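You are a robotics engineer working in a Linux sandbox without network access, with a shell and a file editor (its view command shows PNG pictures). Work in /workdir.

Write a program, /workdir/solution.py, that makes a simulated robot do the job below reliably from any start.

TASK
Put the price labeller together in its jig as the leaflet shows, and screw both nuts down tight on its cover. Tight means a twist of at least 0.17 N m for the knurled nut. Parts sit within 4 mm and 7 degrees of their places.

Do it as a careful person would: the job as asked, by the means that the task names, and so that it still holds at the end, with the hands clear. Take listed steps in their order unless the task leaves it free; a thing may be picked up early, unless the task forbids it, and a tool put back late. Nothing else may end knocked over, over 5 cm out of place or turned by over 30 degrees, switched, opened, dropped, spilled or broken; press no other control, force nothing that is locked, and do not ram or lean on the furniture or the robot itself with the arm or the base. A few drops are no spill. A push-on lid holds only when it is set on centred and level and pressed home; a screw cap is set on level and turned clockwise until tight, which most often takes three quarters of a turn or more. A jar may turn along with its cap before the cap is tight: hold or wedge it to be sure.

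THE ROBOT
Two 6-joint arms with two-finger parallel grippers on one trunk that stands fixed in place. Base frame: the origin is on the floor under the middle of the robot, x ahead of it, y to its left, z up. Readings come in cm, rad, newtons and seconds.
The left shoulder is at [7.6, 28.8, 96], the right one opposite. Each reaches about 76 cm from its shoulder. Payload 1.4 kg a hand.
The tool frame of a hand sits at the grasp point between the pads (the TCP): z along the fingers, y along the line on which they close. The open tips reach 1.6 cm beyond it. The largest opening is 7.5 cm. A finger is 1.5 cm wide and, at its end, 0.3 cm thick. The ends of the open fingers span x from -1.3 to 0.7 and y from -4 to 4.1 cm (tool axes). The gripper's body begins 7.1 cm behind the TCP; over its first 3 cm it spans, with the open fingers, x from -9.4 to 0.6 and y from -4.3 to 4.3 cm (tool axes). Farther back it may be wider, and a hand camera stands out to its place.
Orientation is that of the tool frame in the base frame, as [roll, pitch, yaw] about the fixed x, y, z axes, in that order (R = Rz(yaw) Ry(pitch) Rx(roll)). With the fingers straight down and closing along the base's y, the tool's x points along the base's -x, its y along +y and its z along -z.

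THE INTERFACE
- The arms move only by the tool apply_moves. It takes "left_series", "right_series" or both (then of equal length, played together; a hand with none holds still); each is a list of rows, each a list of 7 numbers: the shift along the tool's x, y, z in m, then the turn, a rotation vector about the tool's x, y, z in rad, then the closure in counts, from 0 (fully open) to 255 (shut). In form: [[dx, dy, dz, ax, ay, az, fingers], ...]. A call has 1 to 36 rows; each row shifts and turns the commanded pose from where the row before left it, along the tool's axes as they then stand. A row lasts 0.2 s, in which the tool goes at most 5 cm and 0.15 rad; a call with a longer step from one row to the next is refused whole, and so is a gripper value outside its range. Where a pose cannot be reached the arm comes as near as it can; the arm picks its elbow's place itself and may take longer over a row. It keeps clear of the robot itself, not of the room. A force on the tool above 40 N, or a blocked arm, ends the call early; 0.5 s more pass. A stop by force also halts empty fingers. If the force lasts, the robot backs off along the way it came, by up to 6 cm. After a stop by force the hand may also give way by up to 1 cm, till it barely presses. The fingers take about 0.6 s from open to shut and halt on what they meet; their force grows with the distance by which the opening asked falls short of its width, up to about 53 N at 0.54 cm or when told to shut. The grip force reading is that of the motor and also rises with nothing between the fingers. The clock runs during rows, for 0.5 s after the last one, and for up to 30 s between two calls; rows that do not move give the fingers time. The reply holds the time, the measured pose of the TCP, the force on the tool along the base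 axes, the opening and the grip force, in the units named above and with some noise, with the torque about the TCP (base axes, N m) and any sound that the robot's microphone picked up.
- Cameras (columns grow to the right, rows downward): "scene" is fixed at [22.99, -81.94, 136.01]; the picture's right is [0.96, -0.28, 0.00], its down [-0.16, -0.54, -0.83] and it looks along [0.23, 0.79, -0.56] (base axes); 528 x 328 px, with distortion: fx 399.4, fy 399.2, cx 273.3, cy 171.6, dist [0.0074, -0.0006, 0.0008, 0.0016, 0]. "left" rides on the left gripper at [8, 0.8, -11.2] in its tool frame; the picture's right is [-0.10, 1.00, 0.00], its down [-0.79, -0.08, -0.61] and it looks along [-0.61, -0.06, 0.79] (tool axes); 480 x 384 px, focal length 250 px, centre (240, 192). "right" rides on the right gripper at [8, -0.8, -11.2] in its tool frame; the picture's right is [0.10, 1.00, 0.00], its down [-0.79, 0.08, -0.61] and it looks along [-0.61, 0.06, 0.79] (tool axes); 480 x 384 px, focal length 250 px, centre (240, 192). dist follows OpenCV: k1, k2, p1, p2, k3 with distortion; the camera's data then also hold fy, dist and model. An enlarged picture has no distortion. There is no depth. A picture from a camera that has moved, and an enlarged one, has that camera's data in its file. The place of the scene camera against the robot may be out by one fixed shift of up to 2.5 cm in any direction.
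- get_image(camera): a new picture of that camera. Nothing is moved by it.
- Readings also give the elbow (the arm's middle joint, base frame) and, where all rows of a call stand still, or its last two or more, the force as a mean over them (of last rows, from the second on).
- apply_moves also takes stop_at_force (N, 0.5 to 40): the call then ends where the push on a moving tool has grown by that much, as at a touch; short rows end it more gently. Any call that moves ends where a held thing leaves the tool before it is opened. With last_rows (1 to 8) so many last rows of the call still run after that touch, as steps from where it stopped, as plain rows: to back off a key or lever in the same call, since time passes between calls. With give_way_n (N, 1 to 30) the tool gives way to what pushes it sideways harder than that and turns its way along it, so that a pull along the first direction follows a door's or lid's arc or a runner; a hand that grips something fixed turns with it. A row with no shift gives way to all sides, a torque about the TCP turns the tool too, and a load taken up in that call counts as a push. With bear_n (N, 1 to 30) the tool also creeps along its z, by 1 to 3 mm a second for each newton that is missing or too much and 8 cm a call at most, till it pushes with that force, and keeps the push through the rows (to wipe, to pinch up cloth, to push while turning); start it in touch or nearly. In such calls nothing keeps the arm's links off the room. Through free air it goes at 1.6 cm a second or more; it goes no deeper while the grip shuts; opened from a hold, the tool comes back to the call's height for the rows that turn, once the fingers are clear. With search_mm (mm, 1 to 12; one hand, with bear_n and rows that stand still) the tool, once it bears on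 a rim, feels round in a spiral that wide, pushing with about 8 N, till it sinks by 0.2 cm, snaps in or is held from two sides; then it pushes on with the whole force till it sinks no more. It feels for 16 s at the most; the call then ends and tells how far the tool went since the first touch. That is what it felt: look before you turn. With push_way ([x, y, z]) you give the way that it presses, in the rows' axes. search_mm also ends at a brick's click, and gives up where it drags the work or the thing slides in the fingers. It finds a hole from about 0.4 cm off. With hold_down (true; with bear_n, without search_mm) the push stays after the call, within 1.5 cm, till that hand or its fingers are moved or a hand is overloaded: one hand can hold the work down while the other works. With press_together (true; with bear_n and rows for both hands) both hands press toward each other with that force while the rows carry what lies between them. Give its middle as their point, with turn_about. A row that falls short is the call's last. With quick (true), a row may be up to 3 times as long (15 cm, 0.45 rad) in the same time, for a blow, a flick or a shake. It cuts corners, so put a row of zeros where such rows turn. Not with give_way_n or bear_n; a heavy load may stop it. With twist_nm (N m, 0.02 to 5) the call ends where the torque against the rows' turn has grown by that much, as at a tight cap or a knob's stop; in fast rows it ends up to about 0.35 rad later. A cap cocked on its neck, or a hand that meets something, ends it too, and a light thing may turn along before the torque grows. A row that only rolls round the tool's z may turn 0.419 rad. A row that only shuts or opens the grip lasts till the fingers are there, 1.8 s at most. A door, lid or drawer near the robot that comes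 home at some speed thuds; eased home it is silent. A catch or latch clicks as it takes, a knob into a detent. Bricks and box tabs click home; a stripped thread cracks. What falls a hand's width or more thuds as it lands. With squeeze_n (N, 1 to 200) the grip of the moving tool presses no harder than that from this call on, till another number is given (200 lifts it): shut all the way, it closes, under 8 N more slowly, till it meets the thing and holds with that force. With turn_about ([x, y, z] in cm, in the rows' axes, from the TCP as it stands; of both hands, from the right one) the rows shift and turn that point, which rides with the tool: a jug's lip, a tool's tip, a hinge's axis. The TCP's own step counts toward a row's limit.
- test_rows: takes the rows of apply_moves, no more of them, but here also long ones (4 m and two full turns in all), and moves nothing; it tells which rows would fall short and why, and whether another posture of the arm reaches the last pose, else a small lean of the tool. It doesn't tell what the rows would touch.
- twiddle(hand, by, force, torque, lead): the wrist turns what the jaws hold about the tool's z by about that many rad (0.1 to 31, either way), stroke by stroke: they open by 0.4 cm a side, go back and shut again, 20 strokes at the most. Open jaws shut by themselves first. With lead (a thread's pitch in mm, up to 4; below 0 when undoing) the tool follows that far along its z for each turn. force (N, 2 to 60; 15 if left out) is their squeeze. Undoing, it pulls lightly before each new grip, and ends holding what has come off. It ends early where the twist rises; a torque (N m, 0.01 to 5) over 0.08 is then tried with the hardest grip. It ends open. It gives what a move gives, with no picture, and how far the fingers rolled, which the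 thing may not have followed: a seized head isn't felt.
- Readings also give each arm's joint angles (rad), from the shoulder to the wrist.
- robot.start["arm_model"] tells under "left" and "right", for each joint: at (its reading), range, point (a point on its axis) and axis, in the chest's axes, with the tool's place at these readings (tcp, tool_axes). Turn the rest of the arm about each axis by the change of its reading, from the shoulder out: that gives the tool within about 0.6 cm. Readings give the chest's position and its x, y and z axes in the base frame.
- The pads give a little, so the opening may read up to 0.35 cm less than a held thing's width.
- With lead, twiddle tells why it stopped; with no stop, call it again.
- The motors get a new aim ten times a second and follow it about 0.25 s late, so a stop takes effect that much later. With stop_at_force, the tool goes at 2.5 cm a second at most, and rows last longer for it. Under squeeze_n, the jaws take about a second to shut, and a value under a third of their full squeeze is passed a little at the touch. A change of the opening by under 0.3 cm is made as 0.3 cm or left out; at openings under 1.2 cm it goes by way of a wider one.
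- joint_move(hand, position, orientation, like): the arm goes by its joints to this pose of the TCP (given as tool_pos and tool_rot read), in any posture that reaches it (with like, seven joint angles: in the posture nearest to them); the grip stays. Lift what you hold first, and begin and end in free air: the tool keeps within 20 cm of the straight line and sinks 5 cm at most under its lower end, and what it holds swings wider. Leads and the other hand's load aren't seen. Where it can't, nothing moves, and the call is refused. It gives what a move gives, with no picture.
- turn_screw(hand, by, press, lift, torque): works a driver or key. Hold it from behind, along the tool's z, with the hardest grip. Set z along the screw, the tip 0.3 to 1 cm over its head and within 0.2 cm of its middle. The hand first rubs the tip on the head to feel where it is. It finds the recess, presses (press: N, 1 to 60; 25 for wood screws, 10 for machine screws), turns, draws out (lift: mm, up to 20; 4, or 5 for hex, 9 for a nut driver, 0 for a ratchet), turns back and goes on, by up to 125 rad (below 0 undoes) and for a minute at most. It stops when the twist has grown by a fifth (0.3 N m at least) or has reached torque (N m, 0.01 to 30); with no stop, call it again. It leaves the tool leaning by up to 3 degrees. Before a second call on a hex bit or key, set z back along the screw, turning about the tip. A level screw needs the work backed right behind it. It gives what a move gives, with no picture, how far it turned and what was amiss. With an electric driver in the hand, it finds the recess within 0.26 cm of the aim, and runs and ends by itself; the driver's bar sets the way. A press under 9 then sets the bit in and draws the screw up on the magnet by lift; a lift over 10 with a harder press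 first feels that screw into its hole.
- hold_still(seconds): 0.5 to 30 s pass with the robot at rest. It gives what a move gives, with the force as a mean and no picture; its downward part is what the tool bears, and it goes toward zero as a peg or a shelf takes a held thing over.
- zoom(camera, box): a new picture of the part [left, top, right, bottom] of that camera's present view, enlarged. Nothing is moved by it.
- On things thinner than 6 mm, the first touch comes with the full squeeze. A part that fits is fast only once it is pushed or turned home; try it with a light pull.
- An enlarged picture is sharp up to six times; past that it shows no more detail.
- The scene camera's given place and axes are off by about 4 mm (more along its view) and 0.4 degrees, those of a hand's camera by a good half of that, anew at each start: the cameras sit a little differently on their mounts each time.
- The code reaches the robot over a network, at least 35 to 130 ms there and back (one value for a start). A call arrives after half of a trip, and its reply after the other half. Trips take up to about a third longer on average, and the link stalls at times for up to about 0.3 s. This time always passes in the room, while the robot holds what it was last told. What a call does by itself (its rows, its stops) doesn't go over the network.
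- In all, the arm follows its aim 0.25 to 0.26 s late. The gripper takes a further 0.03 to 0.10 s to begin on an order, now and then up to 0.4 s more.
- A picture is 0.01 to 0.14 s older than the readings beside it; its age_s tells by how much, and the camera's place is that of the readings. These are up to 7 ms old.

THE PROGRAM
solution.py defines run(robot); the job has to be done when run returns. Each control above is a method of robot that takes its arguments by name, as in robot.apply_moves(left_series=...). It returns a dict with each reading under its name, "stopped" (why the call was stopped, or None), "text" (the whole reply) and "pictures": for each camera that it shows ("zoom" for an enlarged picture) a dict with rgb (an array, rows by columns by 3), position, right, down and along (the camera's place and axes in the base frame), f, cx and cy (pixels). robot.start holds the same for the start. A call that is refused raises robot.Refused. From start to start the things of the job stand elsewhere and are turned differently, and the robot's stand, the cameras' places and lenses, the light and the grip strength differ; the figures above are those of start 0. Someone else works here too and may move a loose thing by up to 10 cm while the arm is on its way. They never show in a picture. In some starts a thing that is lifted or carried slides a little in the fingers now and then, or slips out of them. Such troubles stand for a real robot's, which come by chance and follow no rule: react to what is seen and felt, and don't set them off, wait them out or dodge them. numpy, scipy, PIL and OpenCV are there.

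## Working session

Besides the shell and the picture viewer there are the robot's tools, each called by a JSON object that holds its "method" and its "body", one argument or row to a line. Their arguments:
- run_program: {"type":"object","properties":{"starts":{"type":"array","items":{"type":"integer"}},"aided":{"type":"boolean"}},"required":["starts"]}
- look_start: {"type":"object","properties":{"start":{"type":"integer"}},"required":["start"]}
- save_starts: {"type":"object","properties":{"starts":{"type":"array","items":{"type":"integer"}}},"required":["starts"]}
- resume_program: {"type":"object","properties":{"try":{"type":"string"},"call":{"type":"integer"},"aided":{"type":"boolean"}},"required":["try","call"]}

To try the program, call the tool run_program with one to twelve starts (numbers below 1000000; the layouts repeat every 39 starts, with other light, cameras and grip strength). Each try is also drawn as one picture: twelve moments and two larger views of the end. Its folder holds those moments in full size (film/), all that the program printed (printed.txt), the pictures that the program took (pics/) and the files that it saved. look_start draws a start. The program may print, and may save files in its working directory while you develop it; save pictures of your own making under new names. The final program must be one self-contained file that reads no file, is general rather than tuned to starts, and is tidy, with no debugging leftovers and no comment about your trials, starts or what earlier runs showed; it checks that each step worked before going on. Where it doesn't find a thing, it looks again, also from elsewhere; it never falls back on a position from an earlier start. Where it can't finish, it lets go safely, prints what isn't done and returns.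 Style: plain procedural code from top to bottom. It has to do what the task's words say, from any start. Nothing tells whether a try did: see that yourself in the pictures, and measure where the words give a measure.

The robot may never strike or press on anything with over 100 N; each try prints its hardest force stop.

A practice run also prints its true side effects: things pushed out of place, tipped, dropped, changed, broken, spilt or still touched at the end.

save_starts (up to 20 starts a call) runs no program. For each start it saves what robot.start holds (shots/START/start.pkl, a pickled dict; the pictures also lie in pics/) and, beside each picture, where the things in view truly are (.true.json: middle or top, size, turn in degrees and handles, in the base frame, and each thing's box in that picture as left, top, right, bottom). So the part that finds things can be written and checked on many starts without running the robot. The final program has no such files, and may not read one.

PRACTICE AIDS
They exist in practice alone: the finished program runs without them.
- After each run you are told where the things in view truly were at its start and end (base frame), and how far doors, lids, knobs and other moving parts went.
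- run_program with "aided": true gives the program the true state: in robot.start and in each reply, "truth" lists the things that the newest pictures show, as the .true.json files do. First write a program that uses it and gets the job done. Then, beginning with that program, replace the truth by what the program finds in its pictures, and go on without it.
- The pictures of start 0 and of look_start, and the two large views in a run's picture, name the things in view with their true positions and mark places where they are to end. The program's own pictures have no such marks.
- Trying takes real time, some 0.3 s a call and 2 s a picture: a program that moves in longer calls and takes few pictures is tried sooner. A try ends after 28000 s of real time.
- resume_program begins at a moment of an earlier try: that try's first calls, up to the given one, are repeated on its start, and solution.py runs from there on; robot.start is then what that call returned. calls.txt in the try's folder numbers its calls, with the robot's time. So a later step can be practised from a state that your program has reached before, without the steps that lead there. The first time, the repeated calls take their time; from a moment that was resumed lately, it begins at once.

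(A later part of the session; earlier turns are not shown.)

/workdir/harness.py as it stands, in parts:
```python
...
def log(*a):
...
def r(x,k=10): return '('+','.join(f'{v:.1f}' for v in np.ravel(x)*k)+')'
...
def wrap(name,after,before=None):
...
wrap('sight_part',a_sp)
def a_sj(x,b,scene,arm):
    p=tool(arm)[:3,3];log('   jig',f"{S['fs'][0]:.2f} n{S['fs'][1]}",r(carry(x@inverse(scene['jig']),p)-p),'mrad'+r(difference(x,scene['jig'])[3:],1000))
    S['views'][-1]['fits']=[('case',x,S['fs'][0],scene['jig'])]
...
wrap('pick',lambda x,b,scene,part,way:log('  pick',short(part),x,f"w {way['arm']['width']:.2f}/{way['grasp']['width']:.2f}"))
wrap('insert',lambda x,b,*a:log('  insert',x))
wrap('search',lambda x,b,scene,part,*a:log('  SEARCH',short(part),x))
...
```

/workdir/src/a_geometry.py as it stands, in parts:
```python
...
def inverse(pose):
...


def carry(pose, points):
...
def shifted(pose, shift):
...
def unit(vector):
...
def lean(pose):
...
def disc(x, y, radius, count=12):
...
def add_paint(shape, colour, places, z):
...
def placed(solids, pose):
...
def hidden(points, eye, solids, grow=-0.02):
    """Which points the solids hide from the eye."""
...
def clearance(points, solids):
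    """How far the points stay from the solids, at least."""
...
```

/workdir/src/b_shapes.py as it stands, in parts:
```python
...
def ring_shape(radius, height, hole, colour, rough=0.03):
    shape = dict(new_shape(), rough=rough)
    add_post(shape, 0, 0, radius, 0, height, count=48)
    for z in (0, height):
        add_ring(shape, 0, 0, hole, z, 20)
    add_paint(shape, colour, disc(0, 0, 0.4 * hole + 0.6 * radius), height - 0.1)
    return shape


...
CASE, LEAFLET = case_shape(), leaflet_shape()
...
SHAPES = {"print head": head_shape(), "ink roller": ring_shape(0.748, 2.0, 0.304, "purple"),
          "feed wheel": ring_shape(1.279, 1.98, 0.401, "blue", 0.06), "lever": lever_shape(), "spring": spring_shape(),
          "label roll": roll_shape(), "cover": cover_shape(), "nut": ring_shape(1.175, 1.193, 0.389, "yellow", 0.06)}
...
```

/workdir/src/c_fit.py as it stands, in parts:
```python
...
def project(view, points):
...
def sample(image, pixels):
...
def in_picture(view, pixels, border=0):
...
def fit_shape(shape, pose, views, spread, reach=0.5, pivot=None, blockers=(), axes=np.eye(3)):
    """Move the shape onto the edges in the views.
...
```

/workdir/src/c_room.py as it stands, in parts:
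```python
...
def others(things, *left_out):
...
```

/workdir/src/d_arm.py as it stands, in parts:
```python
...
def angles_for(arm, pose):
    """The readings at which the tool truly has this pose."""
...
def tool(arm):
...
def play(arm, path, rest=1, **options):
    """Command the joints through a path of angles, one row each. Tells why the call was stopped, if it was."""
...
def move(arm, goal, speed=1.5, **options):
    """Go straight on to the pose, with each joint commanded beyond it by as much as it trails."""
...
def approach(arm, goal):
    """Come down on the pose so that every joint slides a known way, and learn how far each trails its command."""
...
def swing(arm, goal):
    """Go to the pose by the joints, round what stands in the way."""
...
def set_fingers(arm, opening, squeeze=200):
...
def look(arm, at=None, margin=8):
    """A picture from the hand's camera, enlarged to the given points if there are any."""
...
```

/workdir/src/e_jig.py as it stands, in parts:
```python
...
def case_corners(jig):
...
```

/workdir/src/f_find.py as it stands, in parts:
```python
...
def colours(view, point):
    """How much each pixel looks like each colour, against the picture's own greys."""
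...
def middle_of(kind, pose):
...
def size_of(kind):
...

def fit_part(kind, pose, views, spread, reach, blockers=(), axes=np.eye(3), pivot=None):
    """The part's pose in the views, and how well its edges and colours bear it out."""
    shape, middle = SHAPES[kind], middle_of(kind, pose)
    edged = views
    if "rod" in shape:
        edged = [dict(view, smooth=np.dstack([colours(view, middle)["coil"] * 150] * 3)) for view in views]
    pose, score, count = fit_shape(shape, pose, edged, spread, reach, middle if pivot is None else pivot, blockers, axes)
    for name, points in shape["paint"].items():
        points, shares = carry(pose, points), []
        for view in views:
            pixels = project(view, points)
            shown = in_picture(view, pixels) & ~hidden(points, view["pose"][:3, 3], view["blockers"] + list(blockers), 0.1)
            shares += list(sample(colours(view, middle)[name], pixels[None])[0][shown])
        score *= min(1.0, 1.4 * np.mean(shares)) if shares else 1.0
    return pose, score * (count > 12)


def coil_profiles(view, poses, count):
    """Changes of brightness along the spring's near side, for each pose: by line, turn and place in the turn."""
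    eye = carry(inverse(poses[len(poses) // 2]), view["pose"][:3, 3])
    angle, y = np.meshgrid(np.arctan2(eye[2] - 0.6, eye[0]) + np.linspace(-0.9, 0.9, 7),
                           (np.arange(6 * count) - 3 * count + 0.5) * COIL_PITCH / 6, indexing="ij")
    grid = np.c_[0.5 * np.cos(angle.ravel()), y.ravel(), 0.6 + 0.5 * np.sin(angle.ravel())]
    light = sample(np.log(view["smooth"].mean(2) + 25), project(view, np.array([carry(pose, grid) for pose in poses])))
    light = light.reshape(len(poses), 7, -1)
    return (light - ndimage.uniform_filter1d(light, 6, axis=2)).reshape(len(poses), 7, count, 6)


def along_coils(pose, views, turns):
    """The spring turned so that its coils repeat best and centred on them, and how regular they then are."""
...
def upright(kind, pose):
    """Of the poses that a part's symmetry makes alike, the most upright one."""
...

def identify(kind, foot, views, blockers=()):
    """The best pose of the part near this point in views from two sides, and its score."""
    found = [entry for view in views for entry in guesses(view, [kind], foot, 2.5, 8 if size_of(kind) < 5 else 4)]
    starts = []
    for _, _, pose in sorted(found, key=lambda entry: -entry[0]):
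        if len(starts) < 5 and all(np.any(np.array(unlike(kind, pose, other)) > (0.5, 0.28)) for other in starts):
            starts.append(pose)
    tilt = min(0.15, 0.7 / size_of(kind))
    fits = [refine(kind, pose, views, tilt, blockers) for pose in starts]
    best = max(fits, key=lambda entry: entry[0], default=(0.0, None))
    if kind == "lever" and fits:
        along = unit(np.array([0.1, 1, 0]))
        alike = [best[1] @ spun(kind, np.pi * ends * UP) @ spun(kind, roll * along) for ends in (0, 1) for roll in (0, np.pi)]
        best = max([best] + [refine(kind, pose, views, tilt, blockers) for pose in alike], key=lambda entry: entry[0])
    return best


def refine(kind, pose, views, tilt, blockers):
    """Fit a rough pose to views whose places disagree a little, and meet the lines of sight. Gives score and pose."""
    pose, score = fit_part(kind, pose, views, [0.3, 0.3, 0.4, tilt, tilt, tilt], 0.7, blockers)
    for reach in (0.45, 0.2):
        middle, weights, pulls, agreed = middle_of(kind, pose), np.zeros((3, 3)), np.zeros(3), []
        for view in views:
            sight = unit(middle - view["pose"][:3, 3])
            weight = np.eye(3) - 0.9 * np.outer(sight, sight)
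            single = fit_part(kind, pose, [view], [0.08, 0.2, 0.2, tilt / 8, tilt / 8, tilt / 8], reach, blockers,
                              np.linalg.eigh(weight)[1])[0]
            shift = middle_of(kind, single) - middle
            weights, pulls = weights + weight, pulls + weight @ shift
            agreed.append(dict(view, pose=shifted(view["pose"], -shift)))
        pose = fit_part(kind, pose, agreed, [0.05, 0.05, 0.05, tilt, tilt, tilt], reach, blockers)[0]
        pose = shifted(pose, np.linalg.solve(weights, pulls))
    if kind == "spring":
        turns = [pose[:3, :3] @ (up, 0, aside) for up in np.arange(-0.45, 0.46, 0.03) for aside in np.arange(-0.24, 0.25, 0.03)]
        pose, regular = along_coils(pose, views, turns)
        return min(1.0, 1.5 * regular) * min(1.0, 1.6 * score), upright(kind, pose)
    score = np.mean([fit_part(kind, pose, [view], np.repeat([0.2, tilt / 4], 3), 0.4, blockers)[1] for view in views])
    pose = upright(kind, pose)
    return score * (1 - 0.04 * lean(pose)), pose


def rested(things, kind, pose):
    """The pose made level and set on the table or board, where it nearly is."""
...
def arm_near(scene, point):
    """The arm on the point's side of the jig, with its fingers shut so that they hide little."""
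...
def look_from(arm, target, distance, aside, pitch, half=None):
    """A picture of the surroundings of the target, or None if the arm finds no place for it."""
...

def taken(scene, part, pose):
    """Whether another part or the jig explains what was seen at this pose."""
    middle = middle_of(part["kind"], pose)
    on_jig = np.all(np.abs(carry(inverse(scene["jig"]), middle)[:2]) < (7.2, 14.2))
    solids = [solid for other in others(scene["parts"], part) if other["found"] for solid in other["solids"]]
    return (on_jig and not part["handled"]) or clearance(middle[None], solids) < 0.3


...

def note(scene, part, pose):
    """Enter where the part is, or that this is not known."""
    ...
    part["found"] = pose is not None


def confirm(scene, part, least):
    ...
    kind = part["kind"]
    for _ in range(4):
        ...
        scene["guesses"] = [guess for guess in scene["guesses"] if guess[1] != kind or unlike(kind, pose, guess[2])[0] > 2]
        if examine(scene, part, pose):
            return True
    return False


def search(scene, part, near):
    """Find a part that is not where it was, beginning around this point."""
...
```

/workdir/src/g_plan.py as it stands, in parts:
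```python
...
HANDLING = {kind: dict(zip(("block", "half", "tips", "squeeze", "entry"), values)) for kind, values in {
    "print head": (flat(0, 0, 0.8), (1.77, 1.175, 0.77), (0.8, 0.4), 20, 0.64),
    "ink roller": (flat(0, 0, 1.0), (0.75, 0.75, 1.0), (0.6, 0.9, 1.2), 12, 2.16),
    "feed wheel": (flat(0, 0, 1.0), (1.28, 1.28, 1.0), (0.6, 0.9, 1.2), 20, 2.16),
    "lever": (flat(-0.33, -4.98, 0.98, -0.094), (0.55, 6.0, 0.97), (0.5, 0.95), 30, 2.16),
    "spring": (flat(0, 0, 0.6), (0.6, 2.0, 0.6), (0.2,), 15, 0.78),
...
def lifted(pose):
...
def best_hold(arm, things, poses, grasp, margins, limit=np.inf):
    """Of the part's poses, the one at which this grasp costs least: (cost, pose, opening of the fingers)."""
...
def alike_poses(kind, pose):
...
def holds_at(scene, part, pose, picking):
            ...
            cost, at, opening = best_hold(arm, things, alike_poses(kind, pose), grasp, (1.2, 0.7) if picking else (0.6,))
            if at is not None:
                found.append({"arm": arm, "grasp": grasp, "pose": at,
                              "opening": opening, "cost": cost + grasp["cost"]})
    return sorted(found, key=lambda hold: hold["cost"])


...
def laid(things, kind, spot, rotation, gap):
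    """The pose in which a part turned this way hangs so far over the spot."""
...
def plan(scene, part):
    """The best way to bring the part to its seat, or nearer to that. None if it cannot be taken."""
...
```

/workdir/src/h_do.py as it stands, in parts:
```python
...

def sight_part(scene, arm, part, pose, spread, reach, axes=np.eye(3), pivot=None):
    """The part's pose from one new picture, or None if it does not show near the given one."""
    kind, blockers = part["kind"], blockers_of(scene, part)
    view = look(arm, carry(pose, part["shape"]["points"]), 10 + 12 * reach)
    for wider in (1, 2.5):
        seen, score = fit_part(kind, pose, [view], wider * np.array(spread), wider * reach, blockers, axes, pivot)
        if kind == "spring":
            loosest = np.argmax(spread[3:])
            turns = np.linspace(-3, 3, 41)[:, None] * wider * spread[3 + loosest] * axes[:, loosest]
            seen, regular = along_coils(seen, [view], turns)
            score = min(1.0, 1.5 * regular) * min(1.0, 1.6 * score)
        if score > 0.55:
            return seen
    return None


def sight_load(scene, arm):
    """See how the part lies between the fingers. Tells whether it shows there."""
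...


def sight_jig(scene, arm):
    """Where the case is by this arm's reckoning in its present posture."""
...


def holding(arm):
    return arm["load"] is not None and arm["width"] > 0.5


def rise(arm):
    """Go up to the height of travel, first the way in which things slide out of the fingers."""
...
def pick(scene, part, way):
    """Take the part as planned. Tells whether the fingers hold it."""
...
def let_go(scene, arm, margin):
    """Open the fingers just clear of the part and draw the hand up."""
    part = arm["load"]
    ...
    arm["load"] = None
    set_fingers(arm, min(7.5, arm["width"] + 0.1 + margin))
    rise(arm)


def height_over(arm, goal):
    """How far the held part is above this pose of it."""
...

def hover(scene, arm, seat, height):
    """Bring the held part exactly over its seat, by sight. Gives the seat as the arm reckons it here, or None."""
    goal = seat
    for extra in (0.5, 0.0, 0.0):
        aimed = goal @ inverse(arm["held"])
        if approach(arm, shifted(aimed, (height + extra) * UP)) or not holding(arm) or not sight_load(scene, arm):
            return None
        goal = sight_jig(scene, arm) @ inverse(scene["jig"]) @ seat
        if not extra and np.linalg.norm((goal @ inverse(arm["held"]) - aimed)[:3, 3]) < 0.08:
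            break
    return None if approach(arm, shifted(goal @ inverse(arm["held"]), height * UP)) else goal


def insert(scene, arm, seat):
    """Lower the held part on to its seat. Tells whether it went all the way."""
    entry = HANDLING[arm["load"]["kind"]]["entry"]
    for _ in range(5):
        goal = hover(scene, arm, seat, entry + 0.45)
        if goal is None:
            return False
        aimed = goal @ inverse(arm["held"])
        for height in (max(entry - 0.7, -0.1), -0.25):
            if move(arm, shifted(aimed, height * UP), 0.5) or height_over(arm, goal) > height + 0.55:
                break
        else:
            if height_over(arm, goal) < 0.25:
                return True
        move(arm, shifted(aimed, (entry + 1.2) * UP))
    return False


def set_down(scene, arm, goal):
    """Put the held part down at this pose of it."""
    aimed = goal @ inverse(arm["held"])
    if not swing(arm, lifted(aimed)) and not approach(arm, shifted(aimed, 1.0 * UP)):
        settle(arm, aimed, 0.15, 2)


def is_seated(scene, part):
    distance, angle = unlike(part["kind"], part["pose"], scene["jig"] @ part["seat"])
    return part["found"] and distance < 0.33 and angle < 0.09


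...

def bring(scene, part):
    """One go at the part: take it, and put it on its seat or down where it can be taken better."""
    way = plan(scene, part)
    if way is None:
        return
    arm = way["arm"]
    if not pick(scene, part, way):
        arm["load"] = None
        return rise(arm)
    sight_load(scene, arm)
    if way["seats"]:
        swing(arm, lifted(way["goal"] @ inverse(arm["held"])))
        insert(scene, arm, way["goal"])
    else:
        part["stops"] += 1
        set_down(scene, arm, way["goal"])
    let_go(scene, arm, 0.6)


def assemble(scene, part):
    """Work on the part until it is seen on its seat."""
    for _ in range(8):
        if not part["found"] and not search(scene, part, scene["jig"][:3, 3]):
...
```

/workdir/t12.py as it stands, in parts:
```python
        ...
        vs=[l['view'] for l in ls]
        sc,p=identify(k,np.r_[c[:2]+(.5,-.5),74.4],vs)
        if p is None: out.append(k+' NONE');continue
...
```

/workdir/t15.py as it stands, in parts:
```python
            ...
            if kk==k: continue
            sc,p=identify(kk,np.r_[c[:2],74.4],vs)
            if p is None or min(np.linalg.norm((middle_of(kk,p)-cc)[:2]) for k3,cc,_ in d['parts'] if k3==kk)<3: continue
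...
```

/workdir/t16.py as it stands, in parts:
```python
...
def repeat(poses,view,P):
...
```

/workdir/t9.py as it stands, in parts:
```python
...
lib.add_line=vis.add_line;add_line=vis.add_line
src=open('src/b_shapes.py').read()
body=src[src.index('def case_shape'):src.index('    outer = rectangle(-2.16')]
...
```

View /tmp/a.png

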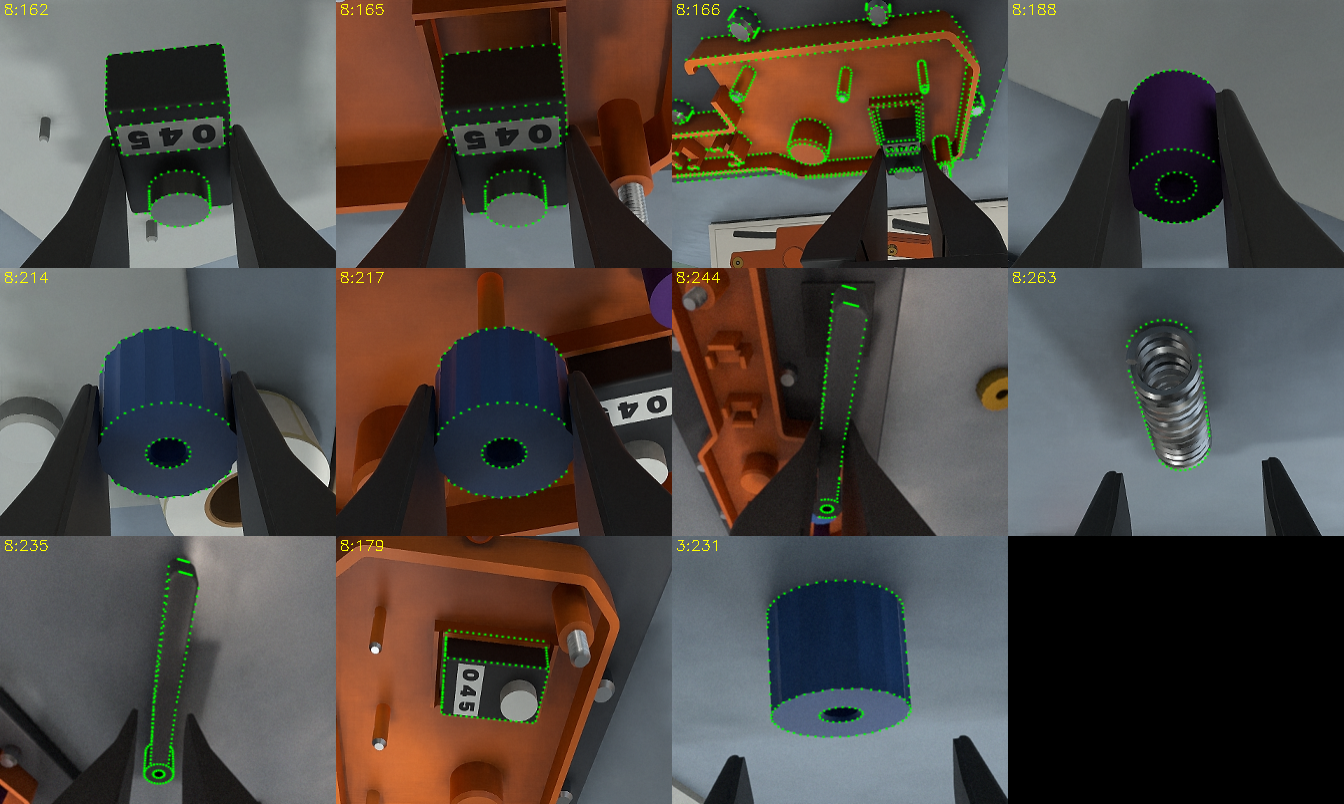

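```bash
cd /workdir; python - <<'EOF'
def sub(f,a,b,n=1):
    s=open(f).read(); assert a in s,(f,a); open(f,'w').write(s.replace(a,b,n))
def cut(f,a,b,new):
    s=open(f).read(); i=s.index(a); j=s.index(b,i) if b else len(s); open(f,'w').write(s[:i]+new+s[j:])
F='src/f_find.py'
cut(F,'def fit_part(','def coil_profiles','''def fit_part(kind, pose, views, spread, reach, blockers=(), axes=np.eye(3), pivot=None):
    """The part's pose in the views, and how well its edges bear it out."""
    shape, middle = SHAPES[kind], middle_of(kind, pose)
    if "rod" in shape:
        views = [dict(view, smooth=np.dstack([colours(view, middle)["coil"] * 150] * 3)) for view in views]
    pose, score, count = fit_shape(shape, pose, views, spread, reach, middle if pivot is None else pivot, blockers, axes)
    return pose, score * (count > 12)


def coloured(kind, pose, views, blockers):
    """How well the colours in the views bear out the part at this pose."""
    score = 1.0
    for name, points in SHAPES[kind]["paint"].items():
        points, shares = carry(pose, points), []
        for view in views:
            pixels = project(view, points)
            shown = in_picture(view, pixels) & ~hidden(points, view["pose"][:3, 3], view["blockers"] + list(blockers), 0.1)
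            shares += list(sample(colours(view, middle_of(kind, pose))[name], pixels[None])[0][shown])
        score *= min(1.0, 2 * np.mean(shares)) if shares else 1.0
    return score


''')
sub(F,'''    pose = upright(kind, pose)
    return score * (1 - 0.04 * lean(pose)), pose''','''    pose = upright(kind, pose)
    return score * coloured(kind, pose, views, blockers) * (1 - 0.04 * lean(pose)), pose''')
sub(F,'''def identify(kind, foot, views, blockers=()):
    """The best pose of the part near this point in views from two sides, and its score."""
''','''def identify(kind, rough, views, blockers):
    """The best pose of the part near a rough one in views from two sides. Gives score and pose."""
    foot = np.r_[middle_of(kind, rough)[:2], carry(rough, SHAPES[kind]["points"])[:, 2].min()]
''')
sub(F,'''    starts = []
    for _, _, pose in sorted(found''','''    starts = [rough]
    for _, _, pose in sorted(found''')
sub(F,'len(starts) < 5','len(starts) < 6')
sub(F,'''    fits = [refine(kind, pose, views, tilt, blockers) for pose in starts]
    best = max(fits, key=lambda entry: entry[0], default=(0.0, None))
    if kind == "lever" and fits:''','''    best = max([refine(kind, pose, views, tilt, blockers) for pose in starts], key=lambda entry: entry[0])
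    if kind == "lever":''')
cut(F,'def taken(','def note(','''def on_jig(scene, point):
    return np.all(np.abs(carry(inverse(scene["jig"]), point)[:2]) < (7.2, 14.2))


def taken(scene, part, pose):
    """Whether another part or the jig explains what was seen at this pose."""
    middle = middle_of(part["kind"], pose)
    solids = [solid for other in others(scene["parts"], part) if other["found"] for solid in other["solids"]]
    return (on_jig(scene, middle) and not part["handled"]) or clearance(middle[None], solids) < 0.1


def blockers_of(scene, part):
    """What may hide some of this part."""
    near = [other for other in others(scene["parts"], part) if other["found"]] + [scene["case"]]
    return [solid for thing in near for solid in thing["solids"]]


def sight_jig(scene, arm, more=()):
    """Where the case is by this arm's reckoning in its present posture."""
    blockers = [solid for part in scene["parts"] if part["found"] for solid in part["solids"]] + list(more)
    view = look(arm, case_corners(scene["jig"]))
    pose, score, count = fit_shape(CASE, scene["jig"], [view], np.repeat([0.15, 0.004], 3), 0.4, tool(arm)[:3, 3], blockers)
    return pose if score > 0.5 and count > 60 else scene["jig"]


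def examine(scene, part, pose):
    """Look closely from two sides for the part near this pose. Tells whether it is there, and notes how it lies."""
    kind = part["kind"]
    middle, size = middle_of(kind, pose), size_of(kind)
    arm, views = arm_near(scene, middle), []
    for aside, pitch in ((0.7, 0), (-0.7, 0.35)):
        view = look_from(arm, middle, 21 if size < 8 else 32, aside, pitch, size + 1.5)
        if view is not None and on_jig(scene, middle):
            view["pose"] = scene["jig"] @ inverse(sight_jig(scene, arm)) @ view["pose"]
        views += [] if view is None else [view]
    score, pose = identify(kind, pose, views, blockers_of(scene, part)) if views else (0, None)
    if score < 0.6 or taken(scene, part, pose):
        return False
    note(scene, part, pose if on_jig(scene, middle) else rested(scene["things"], kind, pose))
    return True


''')
sub(F,'''        if examine(scene, part, pose):
            return True
    return False


def search''','''        if examine(scene, part, pose):
            return True
    return False


def search''')
sub('src/b_shapes.py','''    add_paint(shape, colour, disc(0, 0, 0.4 * hole + 0.6 * radius), height - 0.1)
''','''    for z in (0.4 * height, height - 0.1):
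        add_paint(shape, colour, disc(0, 0, 0.4 * hole + 0.6 * radius, 8), z)
''')
sub('src/g_plan.py','''            if at is not None:
                found.append(''','''            if at is not None:
                if kind == "spring" and not picking:
                    cost += 4 * max(0.0, -np.arcsin(grasp["pose"][2, 0]) - 0.3)
                found.append(''')
H='src/h_do.py'
cut(H,'def sight_part(','def sight_load','''def sight_part(scene, arm, part, pose, spread, reach, axes=np.eye(3), pivot=None):
    """The part's pose from one new picture, or None if it does not show near the given one."""
    kind, blockers = part["kind"], blockers_of(scene, part)
    view = look(arm, carry(pose, part["shape"]["points"]), 10 + 12 * reach)
    for wider in (1, 2.5):
        seen, score = fit_part(kind, pose, [view], wider * np.array(spread), wider * reach, blockers, axes, pivot)
        if kind == "spring" and abs(unit(pose[:3, 3] - view["pose"][:3, 3]) @ pose[:3, 1]) < 0.88:
            loosest = np.argmax(spread[3:])
            turns = np.linspace(-3, 3, 41)[:, None] * wider * spread[3 + loosest] * axes[:, loosest]
            sharper, regular = along_coils(seen, [view], turns)
            seen, score = (sharper, score + 0.2) if regular > 0.35 else (seen, score)
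        if score > 0.55:
            return seen
    return None


''')
cut(H,'def sight_jig(','def holding','')
cut(H,'def hover(','def is_seated','''def hover(scene, arm, seat, height):
    """Bring the held part exactly over its seat, by sight. Gives the seat as the arm reckons it here, or None."""
    goal = seat
    for extra in (0.5, 0.0, 0.0):
        aimed = goal @ inverse(arm["held"])
        if approach(arm, shifted(aimed, (height + extra) * UP)) or not holding(arm) or not sight_load(scene, arm):
            return None
        if seat_for_load(scene, arm, [seat]) is None:
            return None
        load = placed(arm["load"]["shape"]["solids"], tool(arm) @ arm["held"])
        goal = sight_jig(scene, arm, load) @ inverse(scene["jig"]) @ seat
        if not extra and np.linalg.norm((goal @ inverse(arm["held"]) - aimed)[:3, 3]) < 0.08:
            break
    return None if approach(arm, shifted(goal @ inverse(arm["held"]), height * UP)) else goal


def seat_for_load(scene, arm, seats):
    """The best of these poses for the part as it now lies in the fingers, or None if the hand has no room there."""
    grasp = {"pose": inverse(arm["held"]), "width": arm["width"]}
    seat = best_hold(arm, scene["things"], [shifted(seat, 0.3 * UP) for seat in seats], grasp, (0.4,))[1]
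    return None if seat is None else shifted(seat, -0.3 * UP)


def feel_round(arm, reach):
    """Keep pressing and rub the held part round in a widening spiral, so that it drops in where it can."""
    pose, share = arm["goal"], np.linspace(0, 1, 30)
    offsets = np.minimum(1.6 * share, 5 - 5 * share).clip(0, 1)[:, None] * np.c_[np.cos(19 * share), np.sin(19 * share), 0 * share]
    return play(arm, [angles_for(arm, shifted(pose, offset * reach)) + arm["trail"] for offset in offsets])


def insert(scene, arm, seat):
    """Lower the held part on to its seat. Tells whether it went in."""
    kind = arm["load"]["kind"]
    entry = HANDLING[kind]["entry"]
    for attempt in range(4):
        goal = hover(scene, arm, seat, entry + 0.45)
        if goal is None:
            return False
        aimed = goal @ inverse(arm["held"])
        for height in (entry - 0.8, -0.3) if entry > 1 else (-0.3,):
            stopped = move(arm, shifted(aimed, height * UP), 0.5)
            if not stopped and height_over(arm, goal) > max(height, 0) + 0.36:
                stopped = feel_round(arm, np.array([0.3, 0.8, 0]) if kind == "spring" else 0.5)
            if stopped or height_over(arm, goal) > max(height, 0) + 0.42:
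                break
        else:
            return holding(arm)
        move(arm, shifted(aimed, (entry + 1.2) * UP))
    return False


def set_down(arm, aimed):
    """Lower the held part to this pose of the tool."""
    rise(arm)
    if not swing(arm, lifted(aimed)) and not approach(arm, shifted(aimed, 1.0 * UP)):
        move(arm, aimed, 0.5)


''')
cut(H,'def bring(','def assemble','''def bring(scene, part):
    """One go at the part: take it, and put it on its seat or down where it can be taken better."""
    way = plan(scene, part)
    if way is None:
        return
    arm = way["arm"]
    if pick(scene, part, way):
        back, seen = shifted(way["pose"] @ way["grasp"]["pose"], 0.1 * UP), sight_load(scene, arm)
        if not way["seats"]:
            part["stops"] += 1
            set_down(arm, way["goal"] @ inverse(arm["held"]) if seen else back)
        else:
            seat = seat_for_load(scene, arm, alike_poses(part["kind"], way["goal"])) if seen else None
            if seat is None or swing(arm, lifted(seat @ inverse(arm["held"]))) or not insert(scene, arm, seat):
                if holding(arm):
                    set_down(arm, back)
    if arm["load"] is not None:
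        let_go(scene, arm, 0.6)
    rise(arm)


''')
sub(H,'''    set_fingers(arm, min(7.5, arm["width"] + 0.1 + margin))
    rise(arm)
''','''    set_fingers(arm, min(7.5, arm["width"] + 0.1 + margin))
''')
sub(H,'"""Open the fingers just clear of the part and draw the hand up."""','"""Open the fingers just clear of the part."""')
sub('harness.py','def a_sj(x,b,scene,arm):','def a_sj(x,b,scene,arm,*a):')
sub('harness.py',"wrap('insert',","wrap('feel_round',lambda x,b,arm,*a:log('    feel',r(tool(arm)[:3,3]-arm['goal'][:3,3])))\nwrap('insert',")
sub('t12.py',"identify(k,np.r_[c[:2]+(.5,-.5),74.4],vs)","identify(k,laid([],k,c+(.5,-.5,0),np.eye(3),.4),vs,[])")
sub('t15.py',"identify(kk,np.r_[c[:2],74.4],vs)","identify(kk,laid([],kk,c,np.eye(3),.4),vs,[])")
EOF
export OMP_NUM_THREADS=1 OPENBLAS_NUM_THREADS=1; python t12.py 1 6 5 > /tmp/o1 & python t15.py 7 16 > /tmp/o2; wait; cat /tmp/o1 /tmp/o2; python -c "import solution"
```

```text
1 9 wheel 0.93 (-1,1,1) T1 | roller 0.99 (3,0,-4) T0 | nut 0.99 (3,1,-3) T1 | nut 0.98 (7,1,-3) T1 | roll 0.94 (-1,2,1) T1 | cover 0.90 (2,-3,-1) y-0 T0 | head 0.91 (-0,-0,-1) y0 T0 | spring 1.00 (-1,-1,-1) y-0 T1 | lever 0.84 (-0,1,2) y-0 T1
6 9 wheel 0.95 (-1,-1,0) T0 | roller 0.91 (2,0,-2) T0 | nut 0.98 (0,-1,1) T0 | nut 1.00 (2,-1,0) T0 | roll 0.91 (-0,2,-0) T11/11 | cover 0.92 (1,-1,-0) y-0 T0 | head 0.93 (-2,1,2) y0 T0 | spring 1.00 (-0,3,-1) y1 T1/159 | lever 0.91 (-1,1,0) y0 T6/7
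5 9 wheel 0.85 (1,3,2) T2 | roller 0.90 (-1,-1,0) T1 | nut 0.99 (0,-1,-0) T0 | nut 0.97 (2,0,-3) T0 | roll 0.89 (0,3,2) T1 | cover 0.92 (2,-1,-2) y0 T0 | head 0.82 (1,1,1) y-0 T1 | spring 0.81 (2,-3,-4) y-1 T19/19 | lever 0.74 (1,5,4) y90 T90/90
7 {'print head': (0.38, 'lever'), 'ink roller': (0.0, 'spring'), 'lever': (0.28, 'spring'), 'spring': (0.18, 'print head'), 'label roll': (0.13, 'nut'), 'cover': (0.0, 'spring'), 'nut': (0.05, 'label roll'), 'feed wheel': (0.0, 'spring')}
16 {'print head': (0.2, 'lever'), 'ink roller': (0.0, 'spring'), 'lever': (0.6, 'spring'), 'spring': (0.15, 'print head'), 'label roll': (0.15, 'nut'), 'cover': (0.13, 'nut'), 'nut': (0.27, 'label roll'), 'feed wheel': (0.0, 'spring')}
```

{"method": "run_program", "body": {
  "starts": [8,3,0,4],
  "aided": true
}}

```text
start 8: the program ran to its end; ended at 1435 s after 860 calls; force stops 0; side effects: none; picture: runs/014_start8/film.png
truly, at the start (base frame, cm): label roll middle [55.0, 32.9, 75.7], turned 91.0 degrees; feed wheel middle [45.2, 30.8, 75.8], turned -132.0 degrees; ink roller middle [37.8, 16.9, 75.8], turned 64.0 degrees; print head middle [41.9, 23.2, 75.9], turned -112.0 degrees; return spring middle [62.7, 24.5, 74.6], turned 120.0 degrees; squeeze lever middle [30.7, -1.2, 75.0], turned -114.0 degrees; labeller cover middle [42.4, -41.5, 76.1], turned 2.0 degrees; knurled nut middle [35.0, -50.4, 74.6], turned -50.0 degrees; knurled nut middle [32.0, -12.9, 74.6], turned 10.0 degrees; labeller case middle [46.2, -8.9, 77.3], turned -90.0 degrees; labeller jig middle [46.0, -9.0, 75.2], turned -90.0 degrees; labeller parts board middle [42.8, 21.4, 75.2], turned -89.0 degrees; cover board middle [42.3, -38.2, 74.8], turned -88.0 degrees; labeller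 leaflet middle [73.4, -8.0, 87.3], turned -88.0 degrees
truly, at the end (base frame, cm): label roll middle [55.0, 32.9, 75.7], turned 91.0 degrees; feed wheel middle [43.4, -3.7, 76.7], turned -158.0 degrees; ink roller middle [43.5, 0.3, 76.7], turned 94.0 degrees; print head middle [47.4, -1.3, 76.8], turned -90.0 degrees; return spring middle [47.6, -14.6, 77.3], turned 90.0 degrees; squeeze lever middle [42.4, -13.7, 76.7], turned -90.0 degrees; labeller cover middle [42.4, -41.5, 76.1], turned 2.0 degrees; knurled nut middle [35.0, -50.4, 74.6], turned -50.0 degrees; knurled nut middle [32.0, -12.9, 74.6], turned 10.0 degrees; cover board middle [42.3, -38.2, 74.8], turned -88.0 degrees; bleach ticket middle [48.6, 52.2, 77.1], turned -90.0 degrees; labeller parts board middle [42.8, 21.4, 75.2], turned -89.0 degrees; toilet cleaner ticket middle [53.4, 52.2, 77.1], turned -90.0 degrees; ticket board middle [51.0, 57.0, 75.0], turned -90.0 degrees; floor cleaner ticket middle [53.4, 61.8, 77.1], turned -90.0 degrees; small toilet cleaner bottle middle [61.6, 45.1, 82.9], turned 78.0 degrees
truly, parts that move: yellow display tray left inner wall turns from 90 (shut) to 0 (open) degrees: 0 at the start, 0 to 0 on the way, 0 at the end; yellow display tray left back ear turns from 90 (shut) to 0 (open) degrees: 0 at the start, 0 to 0 on the way, 0 at the end; yellow display tray left wall top turns from 90 (shut) to 0 (open) degrees: 0 at the start, 0 to 0 on the way, 0 at the end; yellow display tray left outer wall turns from 90 (shut) to 0 (open) degrees: 0 at the start, 0 to 0 on the way, 0 at the end; yellow display tray left front ear turns from 90 (shut) to 0 (open) degrees: 0 at the start, 0 to 0 on the way, 0 at the end
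failed spring

start 3: the program ran to its end; ended at 628 s after 385 calls; force stops 0; side effects: none; picture: runs/014_start3/film.png
truly, at the start (base frame, cm): label roll middle [38.6, 16.1, 75.9], turned 85.0 degrees; feed wheel middle [69.0, 29.5, 75.0], turned -59.0 degrees; ink roller middle [43.9, 19.3, 75.8], turned 87.0 degrees; print head middle [50.8, 22.9, 75.9], turned -167.0 degrees; return spring middle [35.4, 28.8, 75.4], turned 59.0 degrees; squeeze lever middle [29.3, 30.8, 75.0], turned 100.0 degrees; labeller cover middle [47.7, -36.7, 76.1], turned 180.0 degrees; knurled nut middle [49.5, -20.7, 74.6], turned 2.0 degrees; knurled nut middle [41.3, -23.8, 75.2], turned -64.0 degrees; labeller parts board middle [48.5, 26.0, 75.2], turned -90.0 degrees; labeller jig middle [51.0, -4.0, 75.2], turned -90.0 degrees; labeller case middle [51.2, -3.9, 77.3], turned -90.0 degrees; cover board middle [47.6, -34.5, 74.8], turned -93.0 degrees
truly, at the end (base frame, cm): label roll middle [52.7, -2.3, 76.8], turned 42.0 degrees; feed wheel middle [48.5, 1.2, 76.7], turned -57.0 degrees; ink roller middle [48.5, 5.3, 76.7], turned 83.0 degrees; print head middle [52.5, 3.7, 76.8], turned -90.0 degrees; squeeze lever middle [47.5, -8.8, 76.7], turned -90.0 degrees; labeller cover middle [51.3, -3.9, 78.4], turned -90.0 degrees; knurled nut middle [49.5, -20.7, 74.6], turned 2.0 degrees; knurled nut middle [41.3, -23.8, 75.2], turned -64.0 degrees; cover board middle [47.6, -34.5, 74.8], turned -93.0 degrees; labeller parts board middle [48.5, 26.0, 75.2], turned -90.0 degrees; bleach ticket middle [53.6, 57.2, 77.1], turned -90.0 degrees; toilet cleaner ticket middle [58.4, 57.2, 77.1], turned -90.0 degrees; cistern block box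 middle [61.0, -53.5, 78.1], turned -86.0 degrees; bathroom cleaner ticket middle [53.6, 66.8, 77.1], turned -90.0 degrees; ticket board middle [56.0, 62.0, 75.0], turned -90.0 degrees
truly, parts that move: yellow display tray left inner wall turns from 90 (shut) to 0 (open) degrees: 0 at the start, 0 to 0 on the way, 0 at the end; yellow display tray left outer wall turns from 90 (shut) to 0 (open) degrees: 0 at the start, 0 to 0 on the way, 0 at the end; yellow display tray left back ear turns from 90 (shut) to 0 (open) degrees: 0 at the start, 0 to 0 on the way, 0 at the end; yellow display tray left wall top turns from 90 (shut) to 0 (open) degrees: 0 at the start, 0 to 0 on the way, 0 at the end; yellow display tray left front ear turns from 90 (shut) to 0 (open) degrees: 0 at the start, 0 to 0 on the way, 0 at the end

start 0: the program ran to its end; ended at 1928 s after 1079 calls; force stops 0; side effects: none; picture: runs/014_start0/film.png
truly, at the start (base frame, cm): label roll middle [69.9, 25.2, 75.6], turned -19.0 degrees; feed wheel middle [35.4, 15.9, 75.0], turned -136.0 degrees; ink roller middle [35.4, 27.7, 75.0], turned 15.0 degrees; print head middle [55.0, 25.5, 75.9], turned -90.0 degrees; return spring middle [36.5, 4.5, 74.6], turned 179.0 degrees; squeeze lever middle [41.7, -6.2, 75.0], turned -68.0 degrees; labeller cover middle [53.5, -38.6, 76.1], turned 1.0 degrees; knurled nut middle [34.8, -4.0, 74.6], turned -125.0 degrees; knurled nut middle [66.2, -11.7, 74.6], turned -49.0 degrees; labeller case middle [56.2, -8.9, 77.3], turned -90.0 degrees; labeller jig middle [56.0, -9.0, 75.2], turned -90.0 degrees; labeller parts board middle [53.5, 21.0, 75.2], turned -90.0 degrees
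truly, at the end (base frame, cm): label roll middle [69.9, 25.2, 75.6], turned -19.0 degrees; feed wheel middle [53.4, -3.7, 76.7], turned -169.0 degrees; ink roller middle [53.4, 0.3, 76.7], turned -4.0 degrees; print head middle [57.4, -1.4, 76.8], turned -91.0 degrees; return spring middle [57.4, -14.8, 77.7], turned -94.0 degrees; squeeze lever middle [52.4, -13.8, 76.7], turned -90.0 degrees; labeller cover middle [53.5, -38.6, 76.1], turned 1.0 degrees; knurled nut middle [66.2, -11.7, 74.6], turned -49.0 degrees; cover board middle [53.4, -35.3, 74.8], turned -89.0 degrees; labeller parts board middle [53.5, 21.0, 75.2], turned -90.0 degrees; bathroom cleaner ticket middle [58.6, 61.8, 77.1], turned -90.0 degrees
truly, parts that move: yellow display tray left inner wall turns from 90 (shut) to 0 (open) degrees: 0 at the start, 0 to 0 on the way, 0 at the end; yellow display tray left back ear turns from 90 (shut) to 0 (open) degrees: 0 at the start, 0 to 0 on the way, 0 at the end; yellow display tray left wall top turns from 90 (shut) to 0 (open) degrees: 0 at the start, 0 to 0 on the way, 0 at the end; yellow display tray left outer wall turns from 90 (shut) to 0 (open) degrees: 0 at the start, 0 to 0 on the way, 0 at the end; yellow display tray left front ear turns from 90 (shut) to 0 (open) degrees: 0 at the start, 0 to 0 on the way, 0 at the end; yellow display tray back wall turns from 90 (shut) to 0 (open) degrees: 0 at the start, 0 to 0 on the way, 0 at the end
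failed spring

start 4: the program ran to its end; ended at 1155 s after 727 calls; force stops 0; side effects: none; picture: runs/014_start4/film.png
truly, at the start (base frame, cm): label roll middle [29.4, 43.2, 75.6], turned 174.0 degrees; feed wheel middle [30.0, 8.9, 75.0], turned -106.0 degrees; ink roller middle [38.5, 23.9, 75.8], turned -39.0 degrees; print head middle [34.8, 28.5, 75.9], turned 119.0 degrees; return spring middle [54.7, 28.4, 74.6], turned -94.0 degrees; squeeze lever middle [45.0, 45.0, 75.0], turned 1.0 degrees; labeller cover middle [35.5, -33.5, 76.1], turned 2.0 degrees; knurled nut middle [26.3, -13.1, 74.6], turned -44.0 degrees; knurled nut middle [43.4, -23.7, 75.4], turned 48.0 degrees; labeller case middle [41.2, 1.1, 77.3], turned -90.0 degrees; labeller jig middle [41.0, 1.0, 75.2], turned -90.0 degrees; labeller parts board middle [37.7, 31.8, 75.2], turned -90.0 degrees; cover board middle [35.4, -30.2, 74.8], turned -88.0 degrees; labeller leaflet middle [67.0, 1.6, 87.3], turned -83.0 degrees; small toilet cleaner bottle middle [56.6, 55.1, 82.9], turned 78.0 degrees
truly, at the end (base frame, cm): label roll middle [29.4, 43.2, 75.6], turned 174.0 degrees; feed wheel middle [30.0, 8.9, 75.0], turned -106.0 degrees; ink roller middle [38.5, 23.9, 75.8], turned -39.0 degrees; print head middle [42.4, 8.7, 76.8], turned -90.0 degrees; return spring middle [54.7, 28.4, 74.6], turned -94.0 degrees; squeeze lever middle [45.0, 45.0, 75.0], turned 1.0 degrees; labeller cover middle [35.5, -33.5, 76.1], turned 2.0 degrees; knurled nut middle [26.3, -13.1, 74.6], turned -44.0 degrees; knurled nut middle [43.4, -23.7, 75.4], turned 48.0 degrees; labeller parts board middle [37.7, 31.8, 75.2], turned -90.0 degrees; cover board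 middle [35.4, -30.2, 74.8], turned -88.0 degrees; cistern block box middle [51.0, -48.5, 78.1], turned -86.0 degrees; small toilet cleaner bottle middle [56.6, 55.1, 82.9], turned 78.0 degrees; yellow display tray left front ear middle [46.1, -63.9, 74.1], turned to 0.0 degrees (shut 90.0, open 0.0); ticket board middle [46.0, 67.0, 75.0], turned -90.0 degrees; small floor cleaner bottle middle [56.6, 64.0, 82.9], turned -100.0 degrees
truly, parts that move: yellow display tray left front ear turns from 90 (shut) to 0 (open) degrees: 0 at the start, 0 to 0 on the way, 0 at the end; yellow display tray left inner wall turns from 90 (shut) to 0 (open) degrees: 0 at the start, 0 to 0 on the way, 0 at the end; yellow display tray left back ear turns from 90 (shut) to 0 (open) degrees: 0 at the start, 0 to 0 on the way, 0 at the end; yellow display tray left wall top turns from 90 (shut) to 0 (open) degrees: 0 at the start, 0 to 0 on the way, 0 at the end; yellow display tray left outer wall turns from 90 (shut) to 0 (open) degrees: 0 at the start, 0 to 0 on the way, 0 at the end
failed print head
```

```bash
cd /workdir; for s in 8 0 4; do echo == $s; grep "PLAN\|identify\|insert\|DONE\|FAILED\|SEARCH\|pick\|STOP\|TEXT\|Error" runs/014_start$s/log.txt | cut -c1-90 | awk '/SNAP/{next} {print}' | grep -A14 -m1 "PLAN $([ $s = 4 ] && echo head || echo spring)"; done
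```

```text
== 8
[281] PLAN spring left cost 2.7 pitch 35 open 5.2 via (-12.0,14.0,0.7) y140 T23 q (-0.2,1.
[290]   pick spring True w 3.99/4.00
[301]   identify spring 1.00 (-11.7,13.8,0.8) y130 T1
[301] PLAN spring right cost 1.4 pitch 14 open 2.4 seat q (0.9,0.8,1.5,0.5,-0.0,-0.2) (0.4
[311]   pick spring True w 1.11/1.20
[325]   insert True
[334]   identify spring 0.95 (1.8,-5.6,2.8) y-177 T1
[334] PLAN spring right cost 2.0 pitch 13 open 2.4 seat q (0.4,0.6,1.8,0.4,0.2,1.2) (0.4,0
[342]   pick spring True w 1.14/1.20
[353]   insert True
[362]   identify spring 0.82 (1.8,-5.5,2.7) y-177 T0
[362] PLAN spring right cost 2.6 pitch 21 open 1.9 seat q (0.3,0.8,1.6,0.7,0.4,1.3) (0.3,0
[371]   pick spring True w 1.14/1.20
[385]   insert True
[394]   identify spring 0.92 (1.8,-5.6,2.7) y3 T0
== 0
[292] PLAN spring right cost 2.0 pitch 14 open 2.4 seat q (0.9,0.9,1.4,0.6,-0.2,-0.8) (0.3
[300]   pick spring True w 1.14/1.20
[313]   insert True
[323]   identify spring 0.93 (1.3,-5.6,3.6) y176 T1
[323] PLAN spring right cost 2.4 pitch 13 open 2.4 seat q (0.3,1.0,1.2,0.7,0.2,1.2) (0.3,1
[331]   pick spring True w 1.14/1.20
[367]   insert False
[382]   identify spring 1.00 (1.3,-5.6,3.7) y174 T12
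[382] PLAN spring right cost 2.2 pitch 8 open 2.4 seat q (0.4,1.0,1.1,0.8,0.1,1.2) (0.3,0.
[391]   pick spring True w 1.11/1.20
[439]   insert False
[453]   identify spring 1.00 (1.6,-5.5,3.2) y172 T10
[453] PLAN spring right cost 2.4 pitch 11 open 2.4 seat q (0.3,1.0,1.1,0.7,0.1,1.2) (0.3,0
[462]   pick spring False w 2.43/1.20
[471]   identify spring 0.90 (1.4,-5.6,3.5) y173 T13
== 4
[151] PLAN head left cost 1.1 pitch 7 open 4.7 via (0.0,36.0,2.0) y-1 T0 q (-0.1,0.4,2.3,0
[155]   pick head False w 4.75/3.54
[161]   identify print head 0.00 (-6.1,28.0,1.9) y-176 T2
[167]   identify print head 0.90 (-1.2,29.7,2.1) y-150 T2
[167]   SEARCH head True
[167] PLAN head left cost 1.6 pitch -7 open 4.7 seat q (0.2,0.4,2.2,0.4,-0.1,1.9) (-0.7,0.
[176]   pick head True w 3.55/3.54
[189]   insert True
[198]   identify print head 0.49 (1.5,7.7,2.8) y-1 T2
[206]   identify print head 0.33 (1.5,7.7,2.8) y-1 T2
[218]   identify print head 0.40 (1.5,13.2,1.0) y175 T85
[226]   identify print head 0.27 (1.5,7.7,2.7) y-1 T2
[234]   identify print head 0.16 (1.7,7.9,2.5) y-17 T3
[268]   identify print head 0.33 (2.0,12.9,1.7) y180 T166
[274]   identify print head 0.34 (-6.5,6.4,1.0) y90 T92
```

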